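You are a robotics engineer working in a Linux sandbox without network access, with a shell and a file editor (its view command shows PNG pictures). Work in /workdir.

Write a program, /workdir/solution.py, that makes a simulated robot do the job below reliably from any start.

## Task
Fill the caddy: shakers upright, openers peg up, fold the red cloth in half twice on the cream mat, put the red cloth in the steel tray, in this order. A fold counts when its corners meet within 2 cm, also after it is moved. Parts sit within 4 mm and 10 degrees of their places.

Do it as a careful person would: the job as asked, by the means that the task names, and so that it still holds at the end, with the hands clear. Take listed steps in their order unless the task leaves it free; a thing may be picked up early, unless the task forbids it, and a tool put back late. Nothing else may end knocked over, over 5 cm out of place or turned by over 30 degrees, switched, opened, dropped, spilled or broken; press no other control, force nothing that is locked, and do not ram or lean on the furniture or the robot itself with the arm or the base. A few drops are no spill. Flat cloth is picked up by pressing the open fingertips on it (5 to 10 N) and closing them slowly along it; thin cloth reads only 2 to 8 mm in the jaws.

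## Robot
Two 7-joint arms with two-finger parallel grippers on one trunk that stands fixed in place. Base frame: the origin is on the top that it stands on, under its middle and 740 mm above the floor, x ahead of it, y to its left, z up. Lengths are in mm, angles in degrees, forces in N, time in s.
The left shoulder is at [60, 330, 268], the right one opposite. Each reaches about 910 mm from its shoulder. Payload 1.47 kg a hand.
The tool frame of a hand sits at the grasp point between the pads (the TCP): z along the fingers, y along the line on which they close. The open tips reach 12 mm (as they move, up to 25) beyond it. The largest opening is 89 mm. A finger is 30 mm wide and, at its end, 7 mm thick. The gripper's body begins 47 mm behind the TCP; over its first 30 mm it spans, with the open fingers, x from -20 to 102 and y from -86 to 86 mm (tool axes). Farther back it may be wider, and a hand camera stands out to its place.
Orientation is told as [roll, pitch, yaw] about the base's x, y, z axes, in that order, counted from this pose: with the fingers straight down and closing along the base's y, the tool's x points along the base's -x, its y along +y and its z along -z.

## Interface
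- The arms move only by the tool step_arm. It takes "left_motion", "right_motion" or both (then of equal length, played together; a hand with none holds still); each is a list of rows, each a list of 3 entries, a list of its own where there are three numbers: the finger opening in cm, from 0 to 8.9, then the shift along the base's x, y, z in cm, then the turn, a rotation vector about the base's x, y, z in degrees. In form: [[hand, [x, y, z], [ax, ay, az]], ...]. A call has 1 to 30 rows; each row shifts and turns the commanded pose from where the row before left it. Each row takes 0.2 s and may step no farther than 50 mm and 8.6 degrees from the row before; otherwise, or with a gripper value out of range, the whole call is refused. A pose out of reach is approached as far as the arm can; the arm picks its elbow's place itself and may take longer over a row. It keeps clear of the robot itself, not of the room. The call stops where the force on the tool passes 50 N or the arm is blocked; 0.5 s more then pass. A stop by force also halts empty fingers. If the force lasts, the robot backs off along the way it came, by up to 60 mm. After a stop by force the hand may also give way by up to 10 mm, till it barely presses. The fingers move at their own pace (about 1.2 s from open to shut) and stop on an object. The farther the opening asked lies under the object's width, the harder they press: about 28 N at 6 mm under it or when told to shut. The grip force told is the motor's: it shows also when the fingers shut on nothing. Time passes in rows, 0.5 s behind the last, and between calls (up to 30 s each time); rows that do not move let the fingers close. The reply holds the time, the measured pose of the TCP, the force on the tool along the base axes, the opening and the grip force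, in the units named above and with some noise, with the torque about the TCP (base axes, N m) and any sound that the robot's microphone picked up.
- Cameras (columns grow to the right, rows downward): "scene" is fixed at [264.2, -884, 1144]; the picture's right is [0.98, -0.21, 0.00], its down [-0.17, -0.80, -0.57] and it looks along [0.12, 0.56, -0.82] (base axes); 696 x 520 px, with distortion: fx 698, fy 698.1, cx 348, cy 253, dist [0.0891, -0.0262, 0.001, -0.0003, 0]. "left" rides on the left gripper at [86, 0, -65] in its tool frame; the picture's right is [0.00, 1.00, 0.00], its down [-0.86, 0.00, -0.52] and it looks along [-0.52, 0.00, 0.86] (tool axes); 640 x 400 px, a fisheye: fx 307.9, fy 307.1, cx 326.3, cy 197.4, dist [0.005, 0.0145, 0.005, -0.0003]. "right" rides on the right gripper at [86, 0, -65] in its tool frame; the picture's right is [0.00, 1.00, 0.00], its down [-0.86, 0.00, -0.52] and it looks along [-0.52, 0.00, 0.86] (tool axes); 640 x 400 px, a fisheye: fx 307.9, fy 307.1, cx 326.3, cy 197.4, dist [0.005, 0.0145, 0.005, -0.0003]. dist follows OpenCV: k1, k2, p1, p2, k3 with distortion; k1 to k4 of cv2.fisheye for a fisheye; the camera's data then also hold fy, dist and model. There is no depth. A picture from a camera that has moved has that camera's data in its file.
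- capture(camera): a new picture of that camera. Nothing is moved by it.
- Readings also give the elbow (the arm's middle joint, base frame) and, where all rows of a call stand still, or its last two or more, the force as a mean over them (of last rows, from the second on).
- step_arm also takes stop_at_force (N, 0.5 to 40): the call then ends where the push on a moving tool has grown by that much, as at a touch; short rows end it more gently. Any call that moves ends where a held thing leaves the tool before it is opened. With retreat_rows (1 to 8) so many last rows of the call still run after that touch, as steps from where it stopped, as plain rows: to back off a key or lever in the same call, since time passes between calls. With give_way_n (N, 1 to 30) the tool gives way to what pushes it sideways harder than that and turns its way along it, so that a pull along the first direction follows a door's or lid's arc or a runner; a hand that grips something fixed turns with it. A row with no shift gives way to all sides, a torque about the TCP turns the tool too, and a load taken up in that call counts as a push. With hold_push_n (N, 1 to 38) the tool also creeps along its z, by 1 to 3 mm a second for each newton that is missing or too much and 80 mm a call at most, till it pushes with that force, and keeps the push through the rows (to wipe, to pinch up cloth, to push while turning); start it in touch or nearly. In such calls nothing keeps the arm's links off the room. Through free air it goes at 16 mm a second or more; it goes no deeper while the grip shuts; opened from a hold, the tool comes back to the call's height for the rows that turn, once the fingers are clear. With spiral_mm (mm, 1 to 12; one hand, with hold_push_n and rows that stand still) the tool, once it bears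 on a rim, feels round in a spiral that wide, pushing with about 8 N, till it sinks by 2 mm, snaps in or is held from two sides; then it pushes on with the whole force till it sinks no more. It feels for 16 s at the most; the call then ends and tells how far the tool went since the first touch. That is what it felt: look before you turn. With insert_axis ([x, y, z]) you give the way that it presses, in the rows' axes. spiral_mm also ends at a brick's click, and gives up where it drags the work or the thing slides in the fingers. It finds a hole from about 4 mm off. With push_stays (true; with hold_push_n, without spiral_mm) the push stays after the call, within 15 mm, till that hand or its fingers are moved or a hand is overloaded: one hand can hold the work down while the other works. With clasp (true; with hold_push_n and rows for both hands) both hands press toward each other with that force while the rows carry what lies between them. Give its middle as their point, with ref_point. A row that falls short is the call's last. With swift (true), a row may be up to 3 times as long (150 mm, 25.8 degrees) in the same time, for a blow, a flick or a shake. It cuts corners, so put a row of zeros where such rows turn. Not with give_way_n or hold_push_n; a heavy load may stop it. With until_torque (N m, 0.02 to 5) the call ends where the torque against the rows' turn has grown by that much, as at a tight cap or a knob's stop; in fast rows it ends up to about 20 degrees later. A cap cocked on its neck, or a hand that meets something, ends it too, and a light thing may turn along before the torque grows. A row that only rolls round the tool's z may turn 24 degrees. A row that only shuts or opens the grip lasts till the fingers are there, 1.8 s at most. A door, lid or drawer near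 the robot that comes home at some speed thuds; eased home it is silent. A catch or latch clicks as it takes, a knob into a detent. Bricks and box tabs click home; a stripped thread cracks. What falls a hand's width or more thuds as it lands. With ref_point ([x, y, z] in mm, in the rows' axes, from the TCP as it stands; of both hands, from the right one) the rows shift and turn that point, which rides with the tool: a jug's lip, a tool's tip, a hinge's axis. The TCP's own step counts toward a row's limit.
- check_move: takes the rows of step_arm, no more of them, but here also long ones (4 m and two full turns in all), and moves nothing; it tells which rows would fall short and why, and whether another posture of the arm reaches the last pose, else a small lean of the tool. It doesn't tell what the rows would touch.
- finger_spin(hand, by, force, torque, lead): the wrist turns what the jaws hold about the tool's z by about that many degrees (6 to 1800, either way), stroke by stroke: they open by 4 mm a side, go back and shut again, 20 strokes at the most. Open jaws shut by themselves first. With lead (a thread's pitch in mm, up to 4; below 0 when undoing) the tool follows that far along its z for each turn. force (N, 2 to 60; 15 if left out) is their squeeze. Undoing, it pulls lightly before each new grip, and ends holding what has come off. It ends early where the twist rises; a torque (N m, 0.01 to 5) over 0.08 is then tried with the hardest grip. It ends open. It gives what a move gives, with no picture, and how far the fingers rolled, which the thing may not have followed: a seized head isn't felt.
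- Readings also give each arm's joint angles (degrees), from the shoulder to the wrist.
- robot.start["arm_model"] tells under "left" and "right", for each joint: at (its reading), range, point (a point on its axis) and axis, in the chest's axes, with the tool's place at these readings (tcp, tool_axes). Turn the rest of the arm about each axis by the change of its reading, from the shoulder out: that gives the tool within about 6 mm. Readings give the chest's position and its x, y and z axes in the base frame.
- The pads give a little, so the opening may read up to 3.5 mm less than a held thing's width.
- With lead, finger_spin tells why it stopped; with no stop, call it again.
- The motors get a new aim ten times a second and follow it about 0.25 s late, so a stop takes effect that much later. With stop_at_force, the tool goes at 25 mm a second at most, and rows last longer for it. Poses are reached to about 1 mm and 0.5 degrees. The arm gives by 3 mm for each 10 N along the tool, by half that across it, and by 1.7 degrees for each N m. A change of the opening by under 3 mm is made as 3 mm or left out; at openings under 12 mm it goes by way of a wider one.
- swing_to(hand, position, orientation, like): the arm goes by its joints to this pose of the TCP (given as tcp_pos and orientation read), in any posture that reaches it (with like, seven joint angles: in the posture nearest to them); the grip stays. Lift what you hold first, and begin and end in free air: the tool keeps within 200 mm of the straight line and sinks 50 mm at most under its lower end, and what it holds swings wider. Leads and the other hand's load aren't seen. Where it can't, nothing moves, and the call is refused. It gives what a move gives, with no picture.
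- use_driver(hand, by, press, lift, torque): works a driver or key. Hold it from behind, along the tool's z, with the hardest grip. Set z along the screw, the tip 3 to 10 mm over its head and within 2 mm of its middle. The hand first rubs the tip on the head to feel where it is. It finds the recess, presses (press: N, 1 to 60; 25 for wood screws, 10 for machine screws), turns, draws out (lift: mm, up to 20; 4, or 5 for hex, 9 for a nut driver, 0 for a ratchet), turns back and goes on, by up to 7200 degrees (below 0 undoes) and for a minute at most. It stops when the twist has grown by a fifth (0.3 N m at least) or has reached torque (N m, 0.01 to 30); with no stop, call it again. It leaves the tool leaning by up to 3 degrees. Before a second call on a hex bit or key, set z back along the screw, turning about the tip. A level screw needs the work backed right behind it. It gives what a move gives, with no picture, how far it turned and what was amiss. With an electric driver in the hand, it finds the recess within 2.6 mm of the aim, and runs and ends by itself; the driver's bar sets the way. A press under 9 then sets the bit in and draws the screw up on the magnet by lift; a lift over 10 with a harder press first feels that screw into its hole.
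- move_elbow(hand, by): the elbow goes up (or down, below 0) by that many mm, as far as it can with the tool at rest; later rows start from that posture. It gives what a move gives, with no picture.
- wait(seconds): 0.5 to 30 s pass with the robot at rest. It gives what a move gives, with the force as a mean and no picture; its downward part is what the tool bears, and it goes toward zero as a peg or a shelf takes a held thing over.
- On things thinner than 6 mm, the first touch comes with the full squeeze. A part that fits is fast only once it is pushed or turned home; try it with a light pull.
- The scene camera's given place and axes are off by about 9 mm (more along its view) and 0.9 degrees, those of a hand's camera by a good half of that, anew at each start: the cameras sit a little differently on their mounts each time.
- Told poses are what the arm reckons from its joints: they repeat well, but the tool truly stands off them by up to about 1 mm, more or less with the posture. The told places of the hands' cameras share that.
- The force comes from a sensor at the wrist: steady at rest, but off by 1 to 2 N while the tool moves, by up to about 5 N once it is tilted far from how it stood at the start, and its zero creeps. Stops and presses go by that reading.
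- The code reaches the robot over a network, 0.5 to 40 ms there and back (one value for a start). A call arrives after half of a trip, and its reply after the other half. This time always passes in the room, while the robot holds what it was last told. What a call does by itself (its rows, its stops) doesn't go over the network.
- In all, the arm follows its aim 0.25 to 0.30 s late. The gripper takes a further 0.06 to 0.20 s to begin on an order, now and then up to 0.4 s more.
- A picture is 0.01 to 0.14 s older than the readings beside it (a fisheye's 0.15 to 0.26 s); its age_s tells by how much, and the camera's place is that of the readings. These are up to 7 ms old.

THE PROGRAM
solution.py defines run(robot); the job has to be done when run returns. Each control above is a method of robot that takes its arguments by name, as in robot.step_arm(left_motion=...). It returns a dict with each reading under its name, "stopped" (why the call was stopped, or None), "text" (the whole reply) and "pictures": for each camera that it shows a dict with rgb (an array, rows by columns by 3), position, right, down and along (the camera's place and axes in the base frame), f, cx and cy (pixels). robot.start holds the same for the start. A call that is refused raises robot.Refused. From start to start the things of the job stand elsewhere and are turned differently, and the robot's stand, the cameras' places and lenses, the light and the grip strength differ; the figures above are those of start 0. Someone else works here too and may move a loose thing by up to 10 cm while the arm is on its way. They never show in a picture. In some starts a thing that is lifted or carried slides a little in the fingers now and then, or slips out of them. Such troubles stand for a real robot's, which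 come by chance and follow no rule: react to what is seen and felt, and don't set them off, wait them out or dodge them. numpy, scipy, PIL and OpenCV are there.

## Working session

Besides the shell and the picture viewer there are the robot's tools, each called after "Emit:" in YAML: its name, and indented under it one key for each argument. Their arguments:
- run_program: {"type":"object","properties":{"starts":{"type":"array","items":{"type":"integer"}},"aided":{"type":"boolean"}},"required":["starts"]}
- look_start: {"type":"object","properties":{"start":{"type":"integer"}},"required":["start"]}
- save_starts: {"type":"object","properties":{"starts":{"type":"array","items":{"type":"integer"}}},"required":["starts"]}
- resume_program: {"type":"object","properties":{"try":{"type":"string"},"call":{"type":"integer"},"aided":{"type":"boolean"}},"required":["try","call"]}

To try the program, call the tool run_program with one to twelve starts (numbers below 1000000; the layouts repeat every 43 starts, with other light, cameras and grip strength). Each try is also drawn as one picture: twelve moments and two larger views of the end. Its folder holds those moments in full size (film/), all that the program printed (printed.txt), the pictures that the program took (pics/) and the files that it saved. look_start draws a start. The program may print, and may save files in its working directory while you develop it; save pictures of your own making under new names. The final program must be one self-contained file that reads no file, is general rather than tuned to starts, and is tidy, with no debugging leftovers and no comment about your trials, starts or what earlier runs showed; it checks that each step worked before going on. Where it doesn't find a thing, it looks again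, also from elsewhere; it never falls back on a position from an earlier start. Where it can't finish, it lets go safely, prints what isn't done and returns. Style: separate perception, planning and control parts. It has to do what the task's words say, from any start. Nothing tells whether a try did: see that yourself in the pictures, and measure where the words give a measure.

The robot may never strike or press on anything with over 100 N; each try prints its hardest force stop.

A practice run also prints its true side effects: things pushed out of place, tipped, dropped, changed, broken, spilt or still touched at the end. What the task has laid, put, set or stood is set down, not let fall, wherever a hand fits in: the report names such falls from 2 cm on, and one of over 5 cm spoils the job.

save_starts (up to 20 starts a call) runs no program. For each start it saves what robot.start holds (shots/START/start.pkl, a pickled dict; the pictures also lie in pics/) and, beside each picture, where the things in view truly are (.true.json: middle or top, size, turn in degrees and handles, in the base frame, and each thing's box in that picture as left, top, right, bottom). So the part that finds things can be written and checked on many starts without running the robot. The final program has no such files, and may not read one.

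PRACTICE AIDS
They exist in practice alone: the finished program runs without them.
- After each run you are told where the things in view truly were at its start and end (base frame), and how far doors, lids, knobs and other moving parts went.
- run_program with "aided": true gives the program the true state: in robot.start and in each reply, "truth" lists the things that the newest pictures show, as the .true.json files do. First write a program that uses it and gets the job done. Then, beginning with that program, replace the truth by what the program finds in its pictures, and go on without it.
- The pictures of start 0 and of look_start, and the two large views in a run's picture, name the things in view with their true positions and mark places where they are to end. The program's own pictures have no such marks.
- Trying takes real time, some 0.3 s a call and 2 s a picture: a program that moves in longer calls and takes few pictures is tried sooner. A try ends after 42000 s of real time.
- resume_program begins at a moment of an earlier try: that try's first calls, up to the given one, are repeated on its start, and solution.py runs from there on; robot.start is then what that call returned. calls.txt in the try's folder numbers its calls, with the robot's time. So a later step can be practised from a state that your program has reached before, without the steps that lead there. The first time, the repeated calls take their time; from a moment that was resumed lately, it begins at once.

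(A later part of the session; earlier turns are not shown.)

View /workdir/view/m.png

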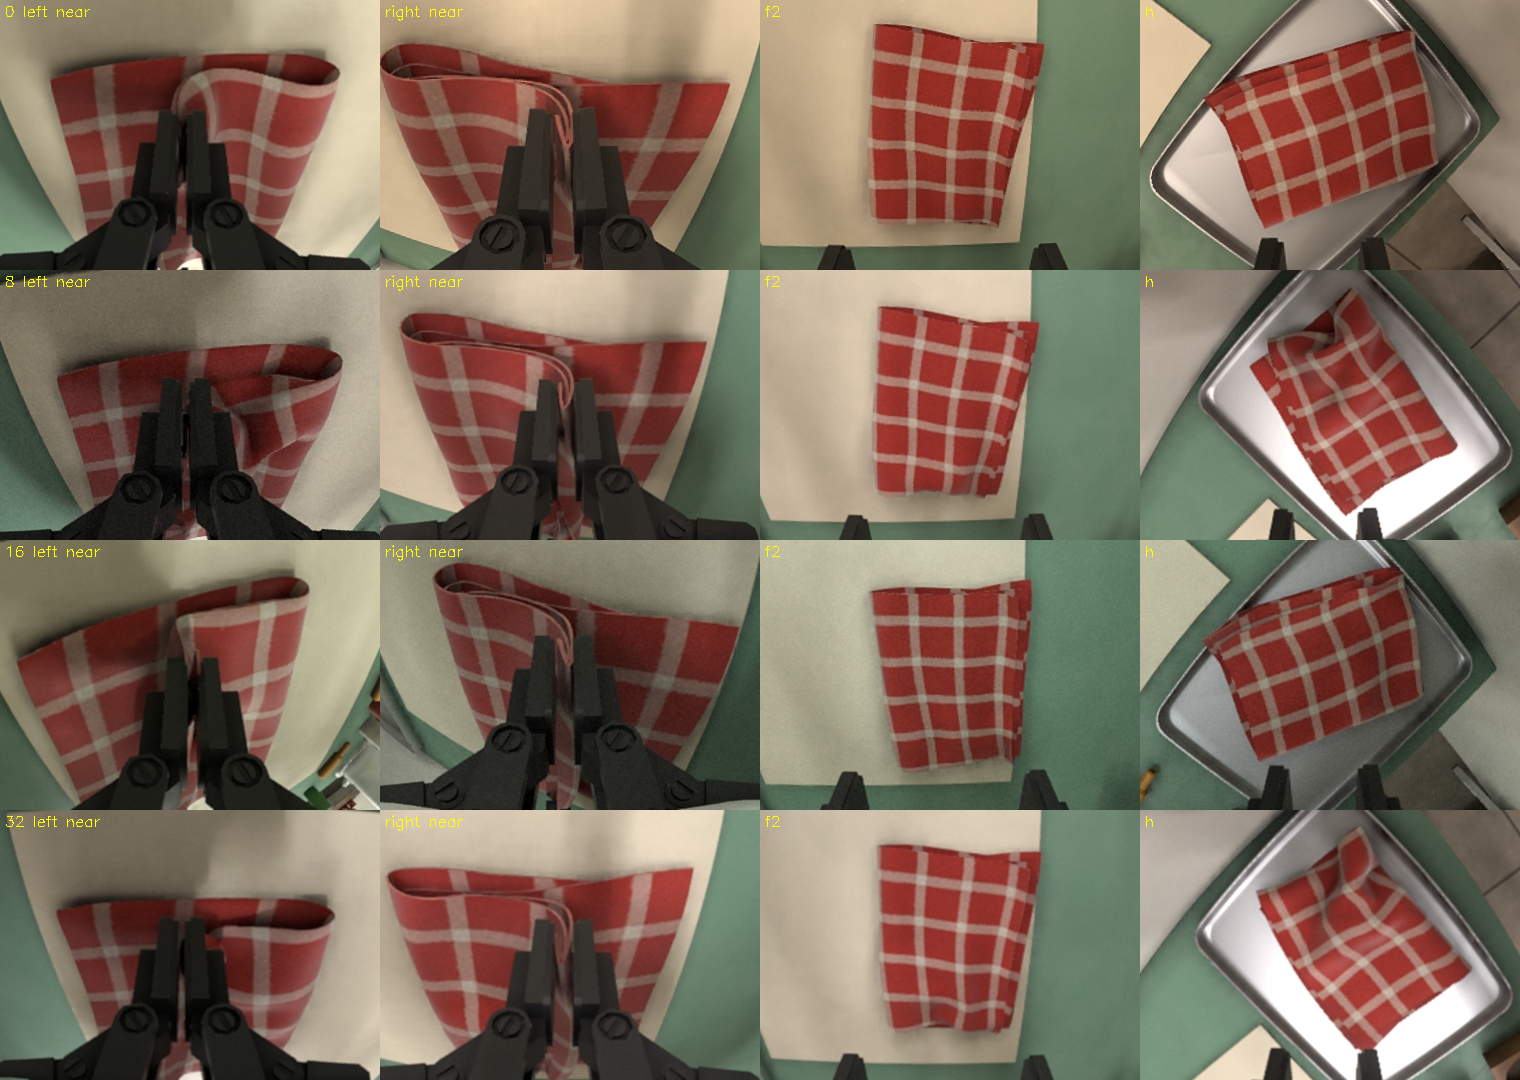

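```bash
cd /workdir; ls; wc -l src/* dev/* tools/* 2>/dev/null; cat src/00_head.py src/02_geometry.py src/05_things.py
```

```text
dev
exp
pics
runs
shots
solution.py
src
start0
tools
view
    19 src/00_head.py
    65 src/02_geometry.py
   119 src/05_things.py
   169 src/20_camera.py
   318 src/25_find.py
   219 src/30_arm.py
   203 src/35_plan.py
   147 src/37_fold.py
   117 src/40_rig.py
   127 src/50_scout.py
   181 src/60_caddy.py
    58 src/70_cloth.py
     2 dev/_var.py
     3 dev/build.sh
    17 dev/data.py
    95 dev/e5.py
    39 dev/mock.py
     9 dev/r1.py
    28 dev/r3.py
    42 dev/rig0.py
    34 dev/s1.py
    37 dev/spy.py
     4 dev/var.py
    16 tools/cam.py
    19 tools/clog.py
     7 tools/cm.py
     4 tools/ed.py
    13 tools/folds.py
     3 tools/mkvar.py
    14 tools/mont.py
    17 tools/moved.py
    15 tools/st.py
    17 tools/summ.py
     6 tools/tr.py
     3 tools/v.sh
  2186 total
"""Fill the caddy, fold the red cloth twice on the mat and put it in the tray.

Lengths are in mm, angles in degrees, forces in N; places are in the base frame.
"""
import itertools
from dataclasses import dataclass, replace
from functools import cached_property

import cv2
import numpy as np
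from scipy import ndimage
from scipy.optimize import least_squares, minimize
from scipy.spatial.transform import Rotation

UP = np.array([0.0, 0.0, 1.0])


class Failure(Exception):
    """A step of the job did not work."""


# ---------------------------------------------------------------- geometry

def heading(angle):
    """Level unit vector at an angle from the base's x."""
    return np.array([np.cos(np.radians(angle)), np.sin(np.radians(angle)), 0.0])


def bearing(vector):
    return np.degrees(np.arctan2(vector[1], vector[0]))


def unit(vector):
    return vector / np.linalg.norm(vector, axis=-1, keepdims=True)


def level(point, z):
    """The point moved to height z."""
    return np.array([point[0], point[1], z], float)


def ring(middle, radius, count):
    return middle + radius * np.array([heading(360 * k / count) for k in range(count)])


def wrap(angle):
    return (angle + 180.0) % 360.0 - 180.0


@dataclass(frozen=True)
class Pose:
    """A pose of the tool. With a positive tilt the camera's side of the hand is raised."""
    point: np.ndarray
    yaw: float
    tilt: float = 0.0
    roll: float = 0.0

    @property
    def axes(self):
        turn = Rotation.from_euler("xyz", [self.roll, self.tilt, self.yaw], degrees=True)
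        return turn.as_matrix() @ np.diag([-1.0, 1.0, -1.0])

    def moved(self, shift):
        return replace(self, point=self.point + shift)

    def at_height(self, z):
        return replace(self, point=level(self.point, z))

    def carrying(self, tool_point, place):
        """The same orientation, with a point of the tool frame at the given place."""
        return replace(self, point=place - self.axes @ tool_point)

    def to_base(self, tool_points):
        return tool_points @ self.axes.T + self.point

    def to_tool(self, points):
        return (points - self.point) @ self.axes

    def towards(self, other, share):
        ends = [(p.point, p.yaw, p.tilt, p.roll) for p in (self, other)]
        return Pose(*(a + share * (b - a) for a, b in zip(*ends)))

    def turn_to(self, other):
        return Rotation.from_matrix(other.axes @ self.axes.T).as_rotvec(degrees=True)


# ---------------------------------------------------------------- the things of the job

@dataclass(frozen=True)
class Kind:
    """A round part. Its axis runs from its foot to its head: a cap or a peg."""
    name: str
    colours: tuple           # that its body may show
    radius: float
    length: float
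    body: float              # length from the foot to the head
    head_radius: float
    head_colour: str


SALT = Kind("salt shaker", ("cream", "steel"), 18.0, 74.0, 62.0, 18.0, "steel")
MINT = Kind("mint shaker", ("mint",), 14.5, 74.0, 62.0, 14.5, "steel")
SPICE = Kind("spice shaker", ("spice",), 23.0, 74.0, 62.0, 23.0, "steel")
OPENER = Kind("opener", ("orange",), 10.0, 82.0, 55.0, 5.5, "orange")

CAP_HOLES_HEIGHT = 75.0      # of the holes in a shaker's cap, over its foot
CADDY_SIZE = (260.0, 66.0)
CADDY_TOP = 32.0
CADDY_FLOOR = 6.0
# Each hole of the caddy: its part, its place along the caddy and its radius.
HOLES = ((SALT, -100.0, 19.2), (OPENER, -50.0, 11.0), (MINT, -3.0, 15.8),
         (OPENER, 44.0, 11.0), (SPICE, 98.0, 24.2))
MAT_SIZE = (440.0, 326.0)
MAT_TOP = 4.0
TRAY_SIZE = (270.0, 210.0)
TRAY_RIM = 20.0
TRAY_FLOOR = 4.0
CLOTH_SIZE = (383.0, 283.0)
CLOTH_TOP = 5.5


@dataclass(frozen=True)
class Placed:
    """A level thing: its middle and the direction of its long side."""
    middle: np.ndarray
    angle: float

    def at(self, along, across=0.0):
        along, across = np.asarray(along)[..., None], np.asarray(across)[..., None]
        return self.middle + along * heading(self.angle) + across * heading(self.angle + 90)

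    def corners(self, size):
        return self.at(*(np.array([[-1, 1, 1, -1], [-1, -1, 1, 1]]) * np.array(size)[:, None] / 2))

    def local(self, points):
        return (points - self.middle) @ np.array([heading(self.angle), heading(self.angle + 90)]).T


@dataclass(frozen=True)
class Part:
    kind: Kind
    foot: np.ndarray
    axis: np.ndarray

    @property
    def upright(self):
        return self.axis[2] > 0.7

    @property
    def in_caddy(self):
        return self.upright and self.foot[2] == CADDY_FLOOR

    @property
    def middle(self):
        return self.foot + self.axis * self.kind.length / 2

    def circle(self, along, radius, count):
        """Points round the axis, at a distance from the foot."""
        aside = heading(bearing(self.axis) + 90)
        return self.foot + ring(UP * along, radius, count) @ np.array([aside, np.cross(self.axis, aside), self.axis])

    def shifted(self, shift, turn):
        """The part moved, and turned about the upright through its middle."""
        axis = Rotation.from_euler("z", turn, degrees=True).apply(self.axis)
        return Part(self.kind, self.middle + shift - axis * self.kind.length / 2, axis)

    def held_in(self, pose):
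        """The part in the tool frame, centred by the jaws."""
        return Part(self.kind, pose.to_tool(self.foot) * (1, 0, 1), unit(self.axis @ pose.axes * (1, 0, 1)))

    def carried_by(self, pose):
        """A part of the tool frame in the base frame."""
        return Part(self.kind, pose.to_base(self.foot), pose.axes @ self.axis)


def seated(caddy, hole):
    """The part of a hole, as it is to stand there."""
    return Part(HOLES[hole][0], level(caddy.at(HOLES[hole][1]), CADDY_FLOOR), UP)


@dataclass(frozen=True)
class Cloth:
    """The cloth as seen from above: its four corners, counterclockwise, and the points that it covers."""
    corners: np.ndarray
    points: np.ndarray

    @property
    def middle(self):
        return self.corners.mean(axis=0)

    def halving(self, angle):
        """The ends of the line that halves the cloth in about that direction."""
        order = np.argsort(self.corners @ heading(angle))
        start, goal = self.corners[order[:2]].mean(axis=0), self.corners[order[2:]].mean(axis=0)
        line = Placed(start, bearing(goal - start))
        along, across = line.local(self.points).T
        return line.at(np.percentile(along[abs(across) < 20], (0.3, 99.7)))

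    def size(self, angle):
        """The greater length of its two sides along a direction, and that of the two across it."""
        sides = np.roll(self.corners, 1, axis=0) - self.corners
        lengths = np.linalg.norm(sides, axis=1)[np.argsort(-abs(unit(sides) @ heading(angle)))]
        return np.array([lengths[:2].max(), lengths[2:].max()])
```

```bash
cd /workdir; cat src/30_arm.py src/37_fold.py
```

```text
# ---------------------------------------------------------------- planning: the arm and the room

CAMERA = np.array([86.0, 0.0, -65.0])       # in the tool frame
CAMERA_AXES = np.array([[0.0, 1, 0], [-0.86, 0, -0.52], [-0.52, 0, 0.86]]).T   # right, down, along
CAMERA_LEAN = 31.0                          # the tilt at which the camera looks straight down
WRIST = np.array([0.0, 0.0, -247.0])
FINGER_HALF_WIDTH = 15.0
WIDEST = 89.0                               # opening of the fingers
BASE_RADIUS = 66.0
MAST_RADIUS = 50.0                          # the robot's post, at the base's origin


def tip_reach(opening):
    """How far the fingertips reach beyond the TCP."""
    return 25.0 - 13.0 * (opening / WIDEST) ** 2.4


def hand_balls(opening):
    """Balls (x, y, z, radius) in the tool frame that cover the hand and the wrist."""
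    tip, half = tip_reach(opening), opening / 2
    balls = [(0, 0, z, 48) for z in (-150, -200, -247)] + [(58, 0, -105, 14)]
    for side in (-1, 1):
        balls += [(x, side * (half + 4), tip - back, 4) for x in (-11, 0, 11) for back in (4, 14, 24)]
        balls += [(x, side * (half + 8), tip - back, 9) for x in (-7, 7) for back in (35, 48)]
        balls += [(x, side * (half + 21), tip - 66, 13) for x in (-5, 5)]
        balls += [(0, side * (half + 24), -66, 20), (0, side * 20, -68, 27), (0, side * 20, -110, 34),
                  (-45, side * 10, -98, 24), (86, side * 10, -74, 22)]
    return np.array(balls, float)


def part_balls(part):
    """Balls (x, y, z, radius) that stand for a part."""
    rims = [part.circle(along, part.kind.radius - 4, 8) for along in np.linspace(4, part.kind.length - 4, 4)]
    return np.c_[np.concatenate(rims), np.full(32, 4.0)]


class Arm:
    """The kinematics of one arm. Joint angles may come in batches, one posture a row."""

    def __init__(self, start, side):
        model, chest = start["arm_model"][side], np.array(start["chest position"])
        self.zero = np.array(model["at"])
        self.limits = np.array(model["range"])
        self.points = np.array(model["point"]) + chest
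        self.axes = unit(np.array(model["axis"]))
        self.tcp = np.array(model["tcp"]) + chest
        self.tool = np.array(model["tool_axes"]).T
        self.shoulder = self.points[0]
        self.sense = np.sign(self.axes[0, 2])

    def frames(self, joints):
        """The joints' points and axes, the TCP and the tool's axes."""
        turn, shift = np.tile(np.eye(3), (len(joints), 1, 1)), np.zeros((len(joints), 3))
        points, axes = [], []
        for point, axis, angle in zip(self.points, self.axes, np.radians(joints - self.zero).T):
            points.append(turn @ point + shift)
            axes.append(turn @ axis)
            turn = turn @ Rotation.from_rotvec(angle[:, None] * axis).as_matrix()
            shift = points[-1] - turn @ point
        return np.stack(points, 1), np.stack(axes, 1), turn @ self.tcp + shift, turn @ self.tool

    def _solve(self, joints, poses, free, rounds):
        """The least change of the free joints that reaches the poses, and whether it does."""
        goals, goal_axes = np.array([p.point for p in poses]), np.array([p.axes for p in poses])
        for _ in range(rounds):
            points, axes, tcp, tool = self.frames(joints)
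            slopes = np.concatenate([np.cross(axes, tcp[:, None] - points) / 1000, axes], axis=2) * free[:, None]
            turn = Rotation.from_matrix(goal_axes @ tool.transpose(0, 2, 1)).as_rotvec()
            error = np.concatenate([(goals - tcp) / 1000, turn], axis=1)
            pull = np.linalg.solve(slopes.transpose(0, 2, 1) @ slopes + 1e-5 * np.eye(6), error[..., None])
            step = np.degrees(slopes @ pull)[..., 0]
            joints = joints + step * np.minimum(1, 20 / (abs(step).max(axis=1, keepdims=True) + 1e-9))
        return joints, np.linalg.norm(error, axis=1) < 2e-3

    def slack(self, joints):
        """How far the postures are from the nearest joint limit."""
        return np.minimum(joints - self.limits[:, 0], self.limits[:, 1] - joints).min(axis=-1)

    def azimuth(self, pose):
        return bearing(pose.to_base(WRIST) - self.shoulder)

    def wound(self, pose, joints):
        """The pose with its yaw counted in whole turns as the wrist stands in that posture."""
        expected = self.azimuth(pose) + 180 - self.sense * joints[6]
        return replace(pose, yaw=expected + wrap(pose.yaw - expected))

    def postures(self, poses, swing=0.0):
        """The elbow-up postures for the poses and their slack, which is -1 out of reach.
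        `swing` is the angle of the third joint, which leans the elbow aside."""
        seeds = np.array([[self.sense * self.azimuth(p) - swing, -15, swing, 135, 0, 60,
                           self.sense * wrap(180 + self.azimuth(p) - p.yaw)] for p in poses])
        joints, reached = self._solve(seeds, poses, np.array([1.0, 1, 0, 1, 1, 1, 1]), 30)
        joints[:, 6] = wrap(joints[:, 6])
        return joints, np.where(reached, self.slack(joints), -1.0)

    def follow(self, joints, poses):
        """The postures that the arm takes along closely spaced poses, as far as it gets."""
        path = []
        for pose in poses:
            (joints,), (reached,) = self._solve(joints[None], [pose], np.ones(7), 4)
            if not reached or self.slack(joints) < 2:
                break
            path.append(joints)

    def arc(self, start, goal, step=40.0):
        """Closely spaced poses from start to goal on which the wrist goes round the shoulder."""
        spokes = [level(pose.to_base(WRIST) - self.shoulder, 0) for pose in (start, goal)]
        radii, angles = np.linalg.norm(spokes, axis=1), [bearing(spoke) for spoke in spokes]

        def at(share):
            pose = start.towards(goal, share)
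            spoke = heading(np.interp(share, (0, 1), angles)) * np.interp(share, (0, 1), radii)
            return pose.carrying(WRIST, self.shoulder + spoke).at_height(pose.point[2])

        length = np.linalg.norm(np.diff([at(share).point for share in np.linspace(0, 1, 9)], axis=0), axis=1).sum()
        return [at(share) for share in np.linspace(0, 1, 1 + row_count(start, goal, length / step))[1:]]

    def link_balls(self, joints):
        """Balls along the upper arm and the forearm, for each posture."""
        points = self.frames(joints)[0]
        chain = [points[:, a] + share * (points[:, b] - points[:, a])
                 for a, b in ((1, 2), (3, 5)) for share in (0.0, 0.25, 0.5, 0.75, 1.0)]
        radii = np.tile([62.0, 55, 50, 50, 55, 55, 50, 45, 45, 48], (len(joints), 1))
        return np.dstack([np.stack(chain, 1), radii])


def row_count(start, goal, least=1.0, turn=8.0):
    """How many rows the turn from start to goal takes, or `least` if that is more."""
    angle = np.hypot(goal.tilt - start.tilt, abs(goal.yaw - start.yaw) + abs(goal.roll - start.roll))
    return int(np.ceil(max(least, angle / turn, 1.0)))


def straight(start, goal, step=40.0):
    count = row_count(start, goal, np.linalg.norm(goal.point - start.point) / step)
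    return [start.towards(goal, k / count) for k in range(1, count + 1)]


def outside(*excesses):
    """The distance from a solid, given how far points lie beyond each of its pairs of faces."""
    excesses = np.array(np.broadcast_arrays(*excesses))
    return np.linalg.norm(np.maximum(excesses, 0), axis=0) + np.minimum(excesses.max(axis=0), 0)


@dataclass
class Room:
    """What is known of the table. `filled` holds the numbers of the caddy's filled holes;
    with an `allowance` the things count as that much smaller."""
    mat: Placed = None
    wall: Placed = None
    tray: Placed = None
    caddy: Placed = None
    loose: tuple = ()
    filled: frozenset = frozenset()
    allowance: float = 0.0

    @property
    def seated(self):
        return [seated(self.caddy, hole) for hole in self.filled]

    def without(self, part):
        return replace(self, loose=tuple(other for other in self.loose if other is not part))

    def floor(self, points):
        """The height on which a part would rest at the points."""
        boxes = ((self.mat, MAT_SIZE, MAT_TOP), (self.tray, TRAY_SIZE, TRAY_FLOOR), (self.caddy, CADDY_SIZE, CADDY_TOP))
        return np.max([top * (abs(box.local(points)) < np.array(size) / 2).all(axis=-1)
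                       for box, size, top in boxes], axis=0)

    def inland(self, point):
        """How far at least a point is from the table's edge, going by what stands on the table."""
        corners = np.concatenate([self.mat.corners(MAT_SIZE), self.tray.corners(TRAY_SIZE),
                                  self.caddy.corners(CADDY_SIZE)])
        return cv2.pointPolygonTest(cv2.convexHull(corners[:, :2].astype(np.float32)), point[:2].tolist(), True)

    def bare(self, part):
        """Whether a part would rest on the bare table there, with room round it."""
        balls = part_balls(part)
        off_mat = (abs(self.mat.local(balls[:, :3])) > np.array(MAT_SIZE) / 2 + 8).any(axis=1).all()
        return off_mat and self.inland(part.middle) > 25 and self.gaps(balls * (1, 1, 0, 1) + (0, 0, 10, 0), steep=10.0) > 20

    def gaps(self, balls, steep=1.0):
        """The least distance of each set of balls from the things in the room. Heights over the
        table, the mat and the caddy count `steep` times, for the fingers may come close to these."""
        points, radii = balls[..., :3], balls[..., 3] - self.allowance

        def over(top):
            return (points[..., 2] - radii - top) * steep + radii

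        gaps = [over(0.0), np.hypot(points[..., 0], points[..., 1]) - MAST_RADIUS]
        if self.wall is not None:
            gaps.append(-self.wall.local(points)[..., 0] - 20)
        for box, size, height in ((self.mat, MAT_SIZE, over(MAT_TOP)), (self.caddy, CADDY_SIZE, over(CADDY_TOP)),
                                  (self.tray, TRAY_SIZE, points[..., 2] - TRAY_RIM)):
            if box is not None:
                beyond = abs(box.local(points)) - np.array(size) / 2
                gaps.append(outside(beyond[..., 0], beyond[..., 1], height))
        for part in (*self.loose, *self.seated):
            along = (points - part.middle) @ part.axis
            aside = np.linalg.norm(points - part.middle - along[..., None] * part.axis, axis=-1)
            gaps.append(outside(abs(along) - part.kind.length / 2, aside - part.kind.radius))
        return (np.min(gaps, axis=0) - radii).min(axis=-1)


def placed_balls(poses, balls):
    """Balls of the tool frame in the base frame, one set a pose."""
    return np.array([np.c_[pose.to_base(balls[:, :3]), balls[:, 3]] for pose in poses])


def clearances(arm, room, poses, joints, opening):
    """For each pose: how clear the hand and the arm are of the room and of the robot itself."""
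    hand, links = placed_balls(poses, hand_balls(opening)), arm.link_balls(joints)
    spoke = hand[..., :3] - arm.shoulder
    base = outside(np.hypot(spoke[..., 0], spoke[..., 1]) - BASE_RADIUS, spoke[..., 2]) - hand[..., 3]
    upper = links[:, None, :5] - hand[:, :, None] * (1, 1, 1, -1)
    own = np.minimum(base.min(axis=1), (np.linalg.norm(upper[..., :3], axis=-1) - upper[..., 3]).min(axis=(1, 2)))
    return np.min([room.gaps(hand, steep=6.0), room.gaps(links[:, 2:]), own], axis=0)


# ---------------------------------------------------------------- planning: the cloth

SIDES = ("right", "left")
CLOTH_HOVER = 150.0
PINCH_HEIGHT = 35.0      # of the TCP, with the open fingertips just over the cloth
LET_GO = 25.0            # the opening at which the fingers leave the cloth


@dataclass(frozen=True)
class Fold:
    """One fold. Both hands pinch up the line that halves the cloth and lift it until the halves
    hang side by side; then they lay it down, with the crease ahead. Pairs are (right, left)."""
    turn: float          # the direction of laying, from the mat's long side
    flap: float          # the length of each half
    ends: tuple          # where the crease may end, along that direction from the mat's middle
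    insets: tuple        # of the pinches from the cloth's edge
    leads: tuple         # of the pinches ahead of the halving line; a half that falls short needs more
    opening: float
    force: float
    brush: float         # how far the hands go on while the hanging ends touch down
    drag: float          # how far they draw the ends over the mat after that
    lean: float          # of the fingers when they lay the crease down
    aside: float         # how far to their sides the hands get ready


FOLDS = (Fold(0.0, 191.0, (160.0, 120.0, 80.0, 185.0, 40.0), (22.0, 22.0), (-1.0, -4.0), 48.0, 7.0, 35.0, 0.0, 15.0, 50.0),
         Fold(-90.0, 141.0, (90.0, 125.0, 50.0, 10.0), (15.0, 18.0), (-4.0, -4.0), 60.0, 16.0, 60.0, 10.0, 10.0, 130.0))


@dataclass(frozen=True)
class Stroke:
    """What one hand does with the cloth. `joints` is its posture at `ready`."""
    ready: Pose
    joints: np.ndarray
    pinch: Pose
    carry: list          # from the pinch to where it lets go
    leave: list


def tips_at(place, yaw, tilt=0.0, roll=0.0):
    """The pose with the shut fingertips at a place."""
    return Pose(place, yaw, tilt, roll).carrying(UP * tip_reach(0), place)


def checked_stroke(arm, room, poses, swing):
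    """The stroke of (ready, pinch, carry, leave) and the balls that cover the arm along it, or None."""
    ready, pinch, carry, leave = poses
    (joints,), (slack,) = arm.postures([ready], swing)
    way = [ready, pinch.at_height(CLOTH_HOVER), pinch, *carry, *leave, ready]
    way = [pose for start, goal in zip(way, way[1:]) for pose in (start.towards(goal, 0.5), goal)]
    path = arm.follow(joints, way) if slack > 5 else []
    if len(path) < len(way) or arm.slack(path).min() < 5 or clearances(arm, room, way, path, LET_GO).min() < 4:
        return None
    balls = np.concatenate([placed_balls(way, hand_balls(LET_GO)), arm.link_balls(path)], axis=1)
    return Stroke(arm.wound(ready, joints), joints, pinch, carry, leave), balls


def fold_poses(fold, pinch, yaw, direction, shift, aside):
    """The poses (ready, pinch, carry, leave) of a hand that brings the crease `shift` ahead."""
    def tips(ahead, height, lean=0.0):
        return tips_at(level(pinch + heading(direction) * ahead, height), yaw, roll=lean * np.sign(wrap(yaw - direction)))

    top = shift - fold.flap - fold.brush - fold.drag
    carry = [tips(0, 40), tips(top, fold.flap + 15), tips(top + fold.brush, fold.flap - 15),
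             tips(shift - 20, 22, fold.lean), tips(shift, 14, fold.lean)]
    leave = [tips(shift + 25, 34, fold.lean), tips(shift + 25, CLOTH_HOVER - 25)]
    return Pose(level(pinch + aside, CLOTH_HOVER + 30), yaw), Pose(level(pinch, PINCH_HEIGHT), yaw), carry, leave


def apart(balls, others):
    gaps = np.linalg.norm(balls[:, :, None, :3] - others[:, None, :, :3], axis=-1)
    return (gaps - balls[:, :, None, 3] - others[:, None, :, 3]).min()


def plan_hands(arms, room, ends, fold, shift):
    """The strokes that lay the line between two ends down `shift` ahead of where it is, or None."""
    crease = bearing(ends[1] - ends[0])
    flips = (0, 180) if np.linalg.norm(ends[1] - ends[0]) > 250 else (0,)
    options = sorted(itertools.product(flips, (0, 8, -8), WIDE_SWINGS),
                     key=lambda option: option[0] / 100 + abs(option[1]) / 4 + abs(option[2]) / 30)
    strokes = []
    for i, (side, inward) in enumerate(zip(SIDES, (1, -1))):
        pinch = ends[i] + heading(crease) * inward * fold.insets[i] + heading(crease - 90) * fold.leads[i]
        aside = heading(room.mat.angle - 90 * inward) * fold.aside
        found = (checked_stroke(arms[side], room, fold_poses(fold, pinch, crease + 180 * i + flip + twist,
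                                                             crease - 90, shift, aside), swing)
                 for flip, twist, swing in options)
        strokes.append(list(itertools.islice(filter(None, found), 5)))
        if not strokes[-1]:
            return None
    for (right, right_balls), (left, left_balls) in itertools.product(*strokes):
        if apart(right_balls, left_balls) > 5:
            return {"right": right, "left": left}
    return None


def plan_fold(arms, room, cloth, fold, *later):
    """The strokes of both hands for a fold that leaves the later folds possible, or None."""
    ends = cloth.halving(room.mat.angle + fold.turn + 90)
    direction = bearing(ends[1] - ends[0]) - 90
    for end in fold.ends:
        shift = end - (ends.mean(axis=0) - room.mat.middle) @ heading(direction)
        strokes = plan_hands(arms, room, ends, fold, shift)
        box = Placed(ends.mean(axis=0) + heading(direction) * (shift - fold.flap / 2), direction)
        size = (fold.flap, np.linalg.norm(ends[1] - ends[0]))
        folded = Cloth(box.corners(size), Grid(box.middle, size, 2.0, direction).points.reshape(-1, 3))
        if strokes is not None and (not later or plan_fold(arms, room, folded, *later) is not None):
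            return strokes
    return None


@dataclass(frozen=True)
class Haul:
    """How the right hand draws the folded cloth into the tray by the middle of its crease."""
    inset: float = 22.0
    opening: float = 60.0
    force: float = 8.0
    height: float = 35.0     # of the fingertips on the way
    beyond: float = 30.0     # how far past the tray's middle they go


HAUL = Haul()


def plan_haul(arm, room, cloth):
    """The stroke that draws the cloth into the tray, or None."""
    ends = cloth.halving(room.mat.angle - 90)
    out, into = bearing(ends[1] - ends[0]), room.mat.angle - 90 + wrap(2 * (room.tray.angle - room.mat.angle)) / 2
    pinch, goal = ends[1] - heading(out) * HAUL.inset, room.tray.middle + heading(into) * HAUL.beyond
    handles = np.array([pinch, pinch + heading(bearing(goal - pinch) + 25) * 70, goal - heading(into) * 170, goal])
    shares = np.linspace(0, 1, 13)[:, None]
    curve = np.hstack([(1 - shares) ** 3, 3 * shares * (1 - shares) ** 2, 3 * shares ** 2 * (1 - shares), shares ** 3]) @ handles
    courses = np.array([wrap(bearing(step) - out) for step in np.diff(curve, axis=0)])
    for tilt, swing, turn in itertools.product((0, 10, 20), WIDE_SWINGS, (90, -90)):
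        yaw = out + turn
        yaws = yaw + np.r_[courses[:-1] * np.minimum(np.arange(1, 12) / 4, 0.8), wrap(into - out)]
        tilts = shares[1:, 0] ** 2 * tilt * np.sign(heading(yaw) @ (arm.shoulder - goal))     # for more reach
        carry = [tips_at(level(pinch, HAUL.height - 10), yaw),
                 *(tips_at(level(place, HAUL.height), *angles) for place, *angles in zip(curve[1:], yaws, tilts))]
        carry.append(carry[-1].at_height(TRAY_RIM + 22))
        leave = [carry[-1].moved(heading(into) * 12 + UP * 25), carry[-1].at_height(CLOTH_HOVER - 30)]
        poses = Pose(level(pinch, CLOTH_HOVER + 30), yaw), Pose(level(pinch, PINCH_HEIGHT), yaw), carry, leave
        if (found := checked_stroke(arm, replace(room, tray=None), poses, swing)) is not None:
            return {"right": found[0]}
    return None
```

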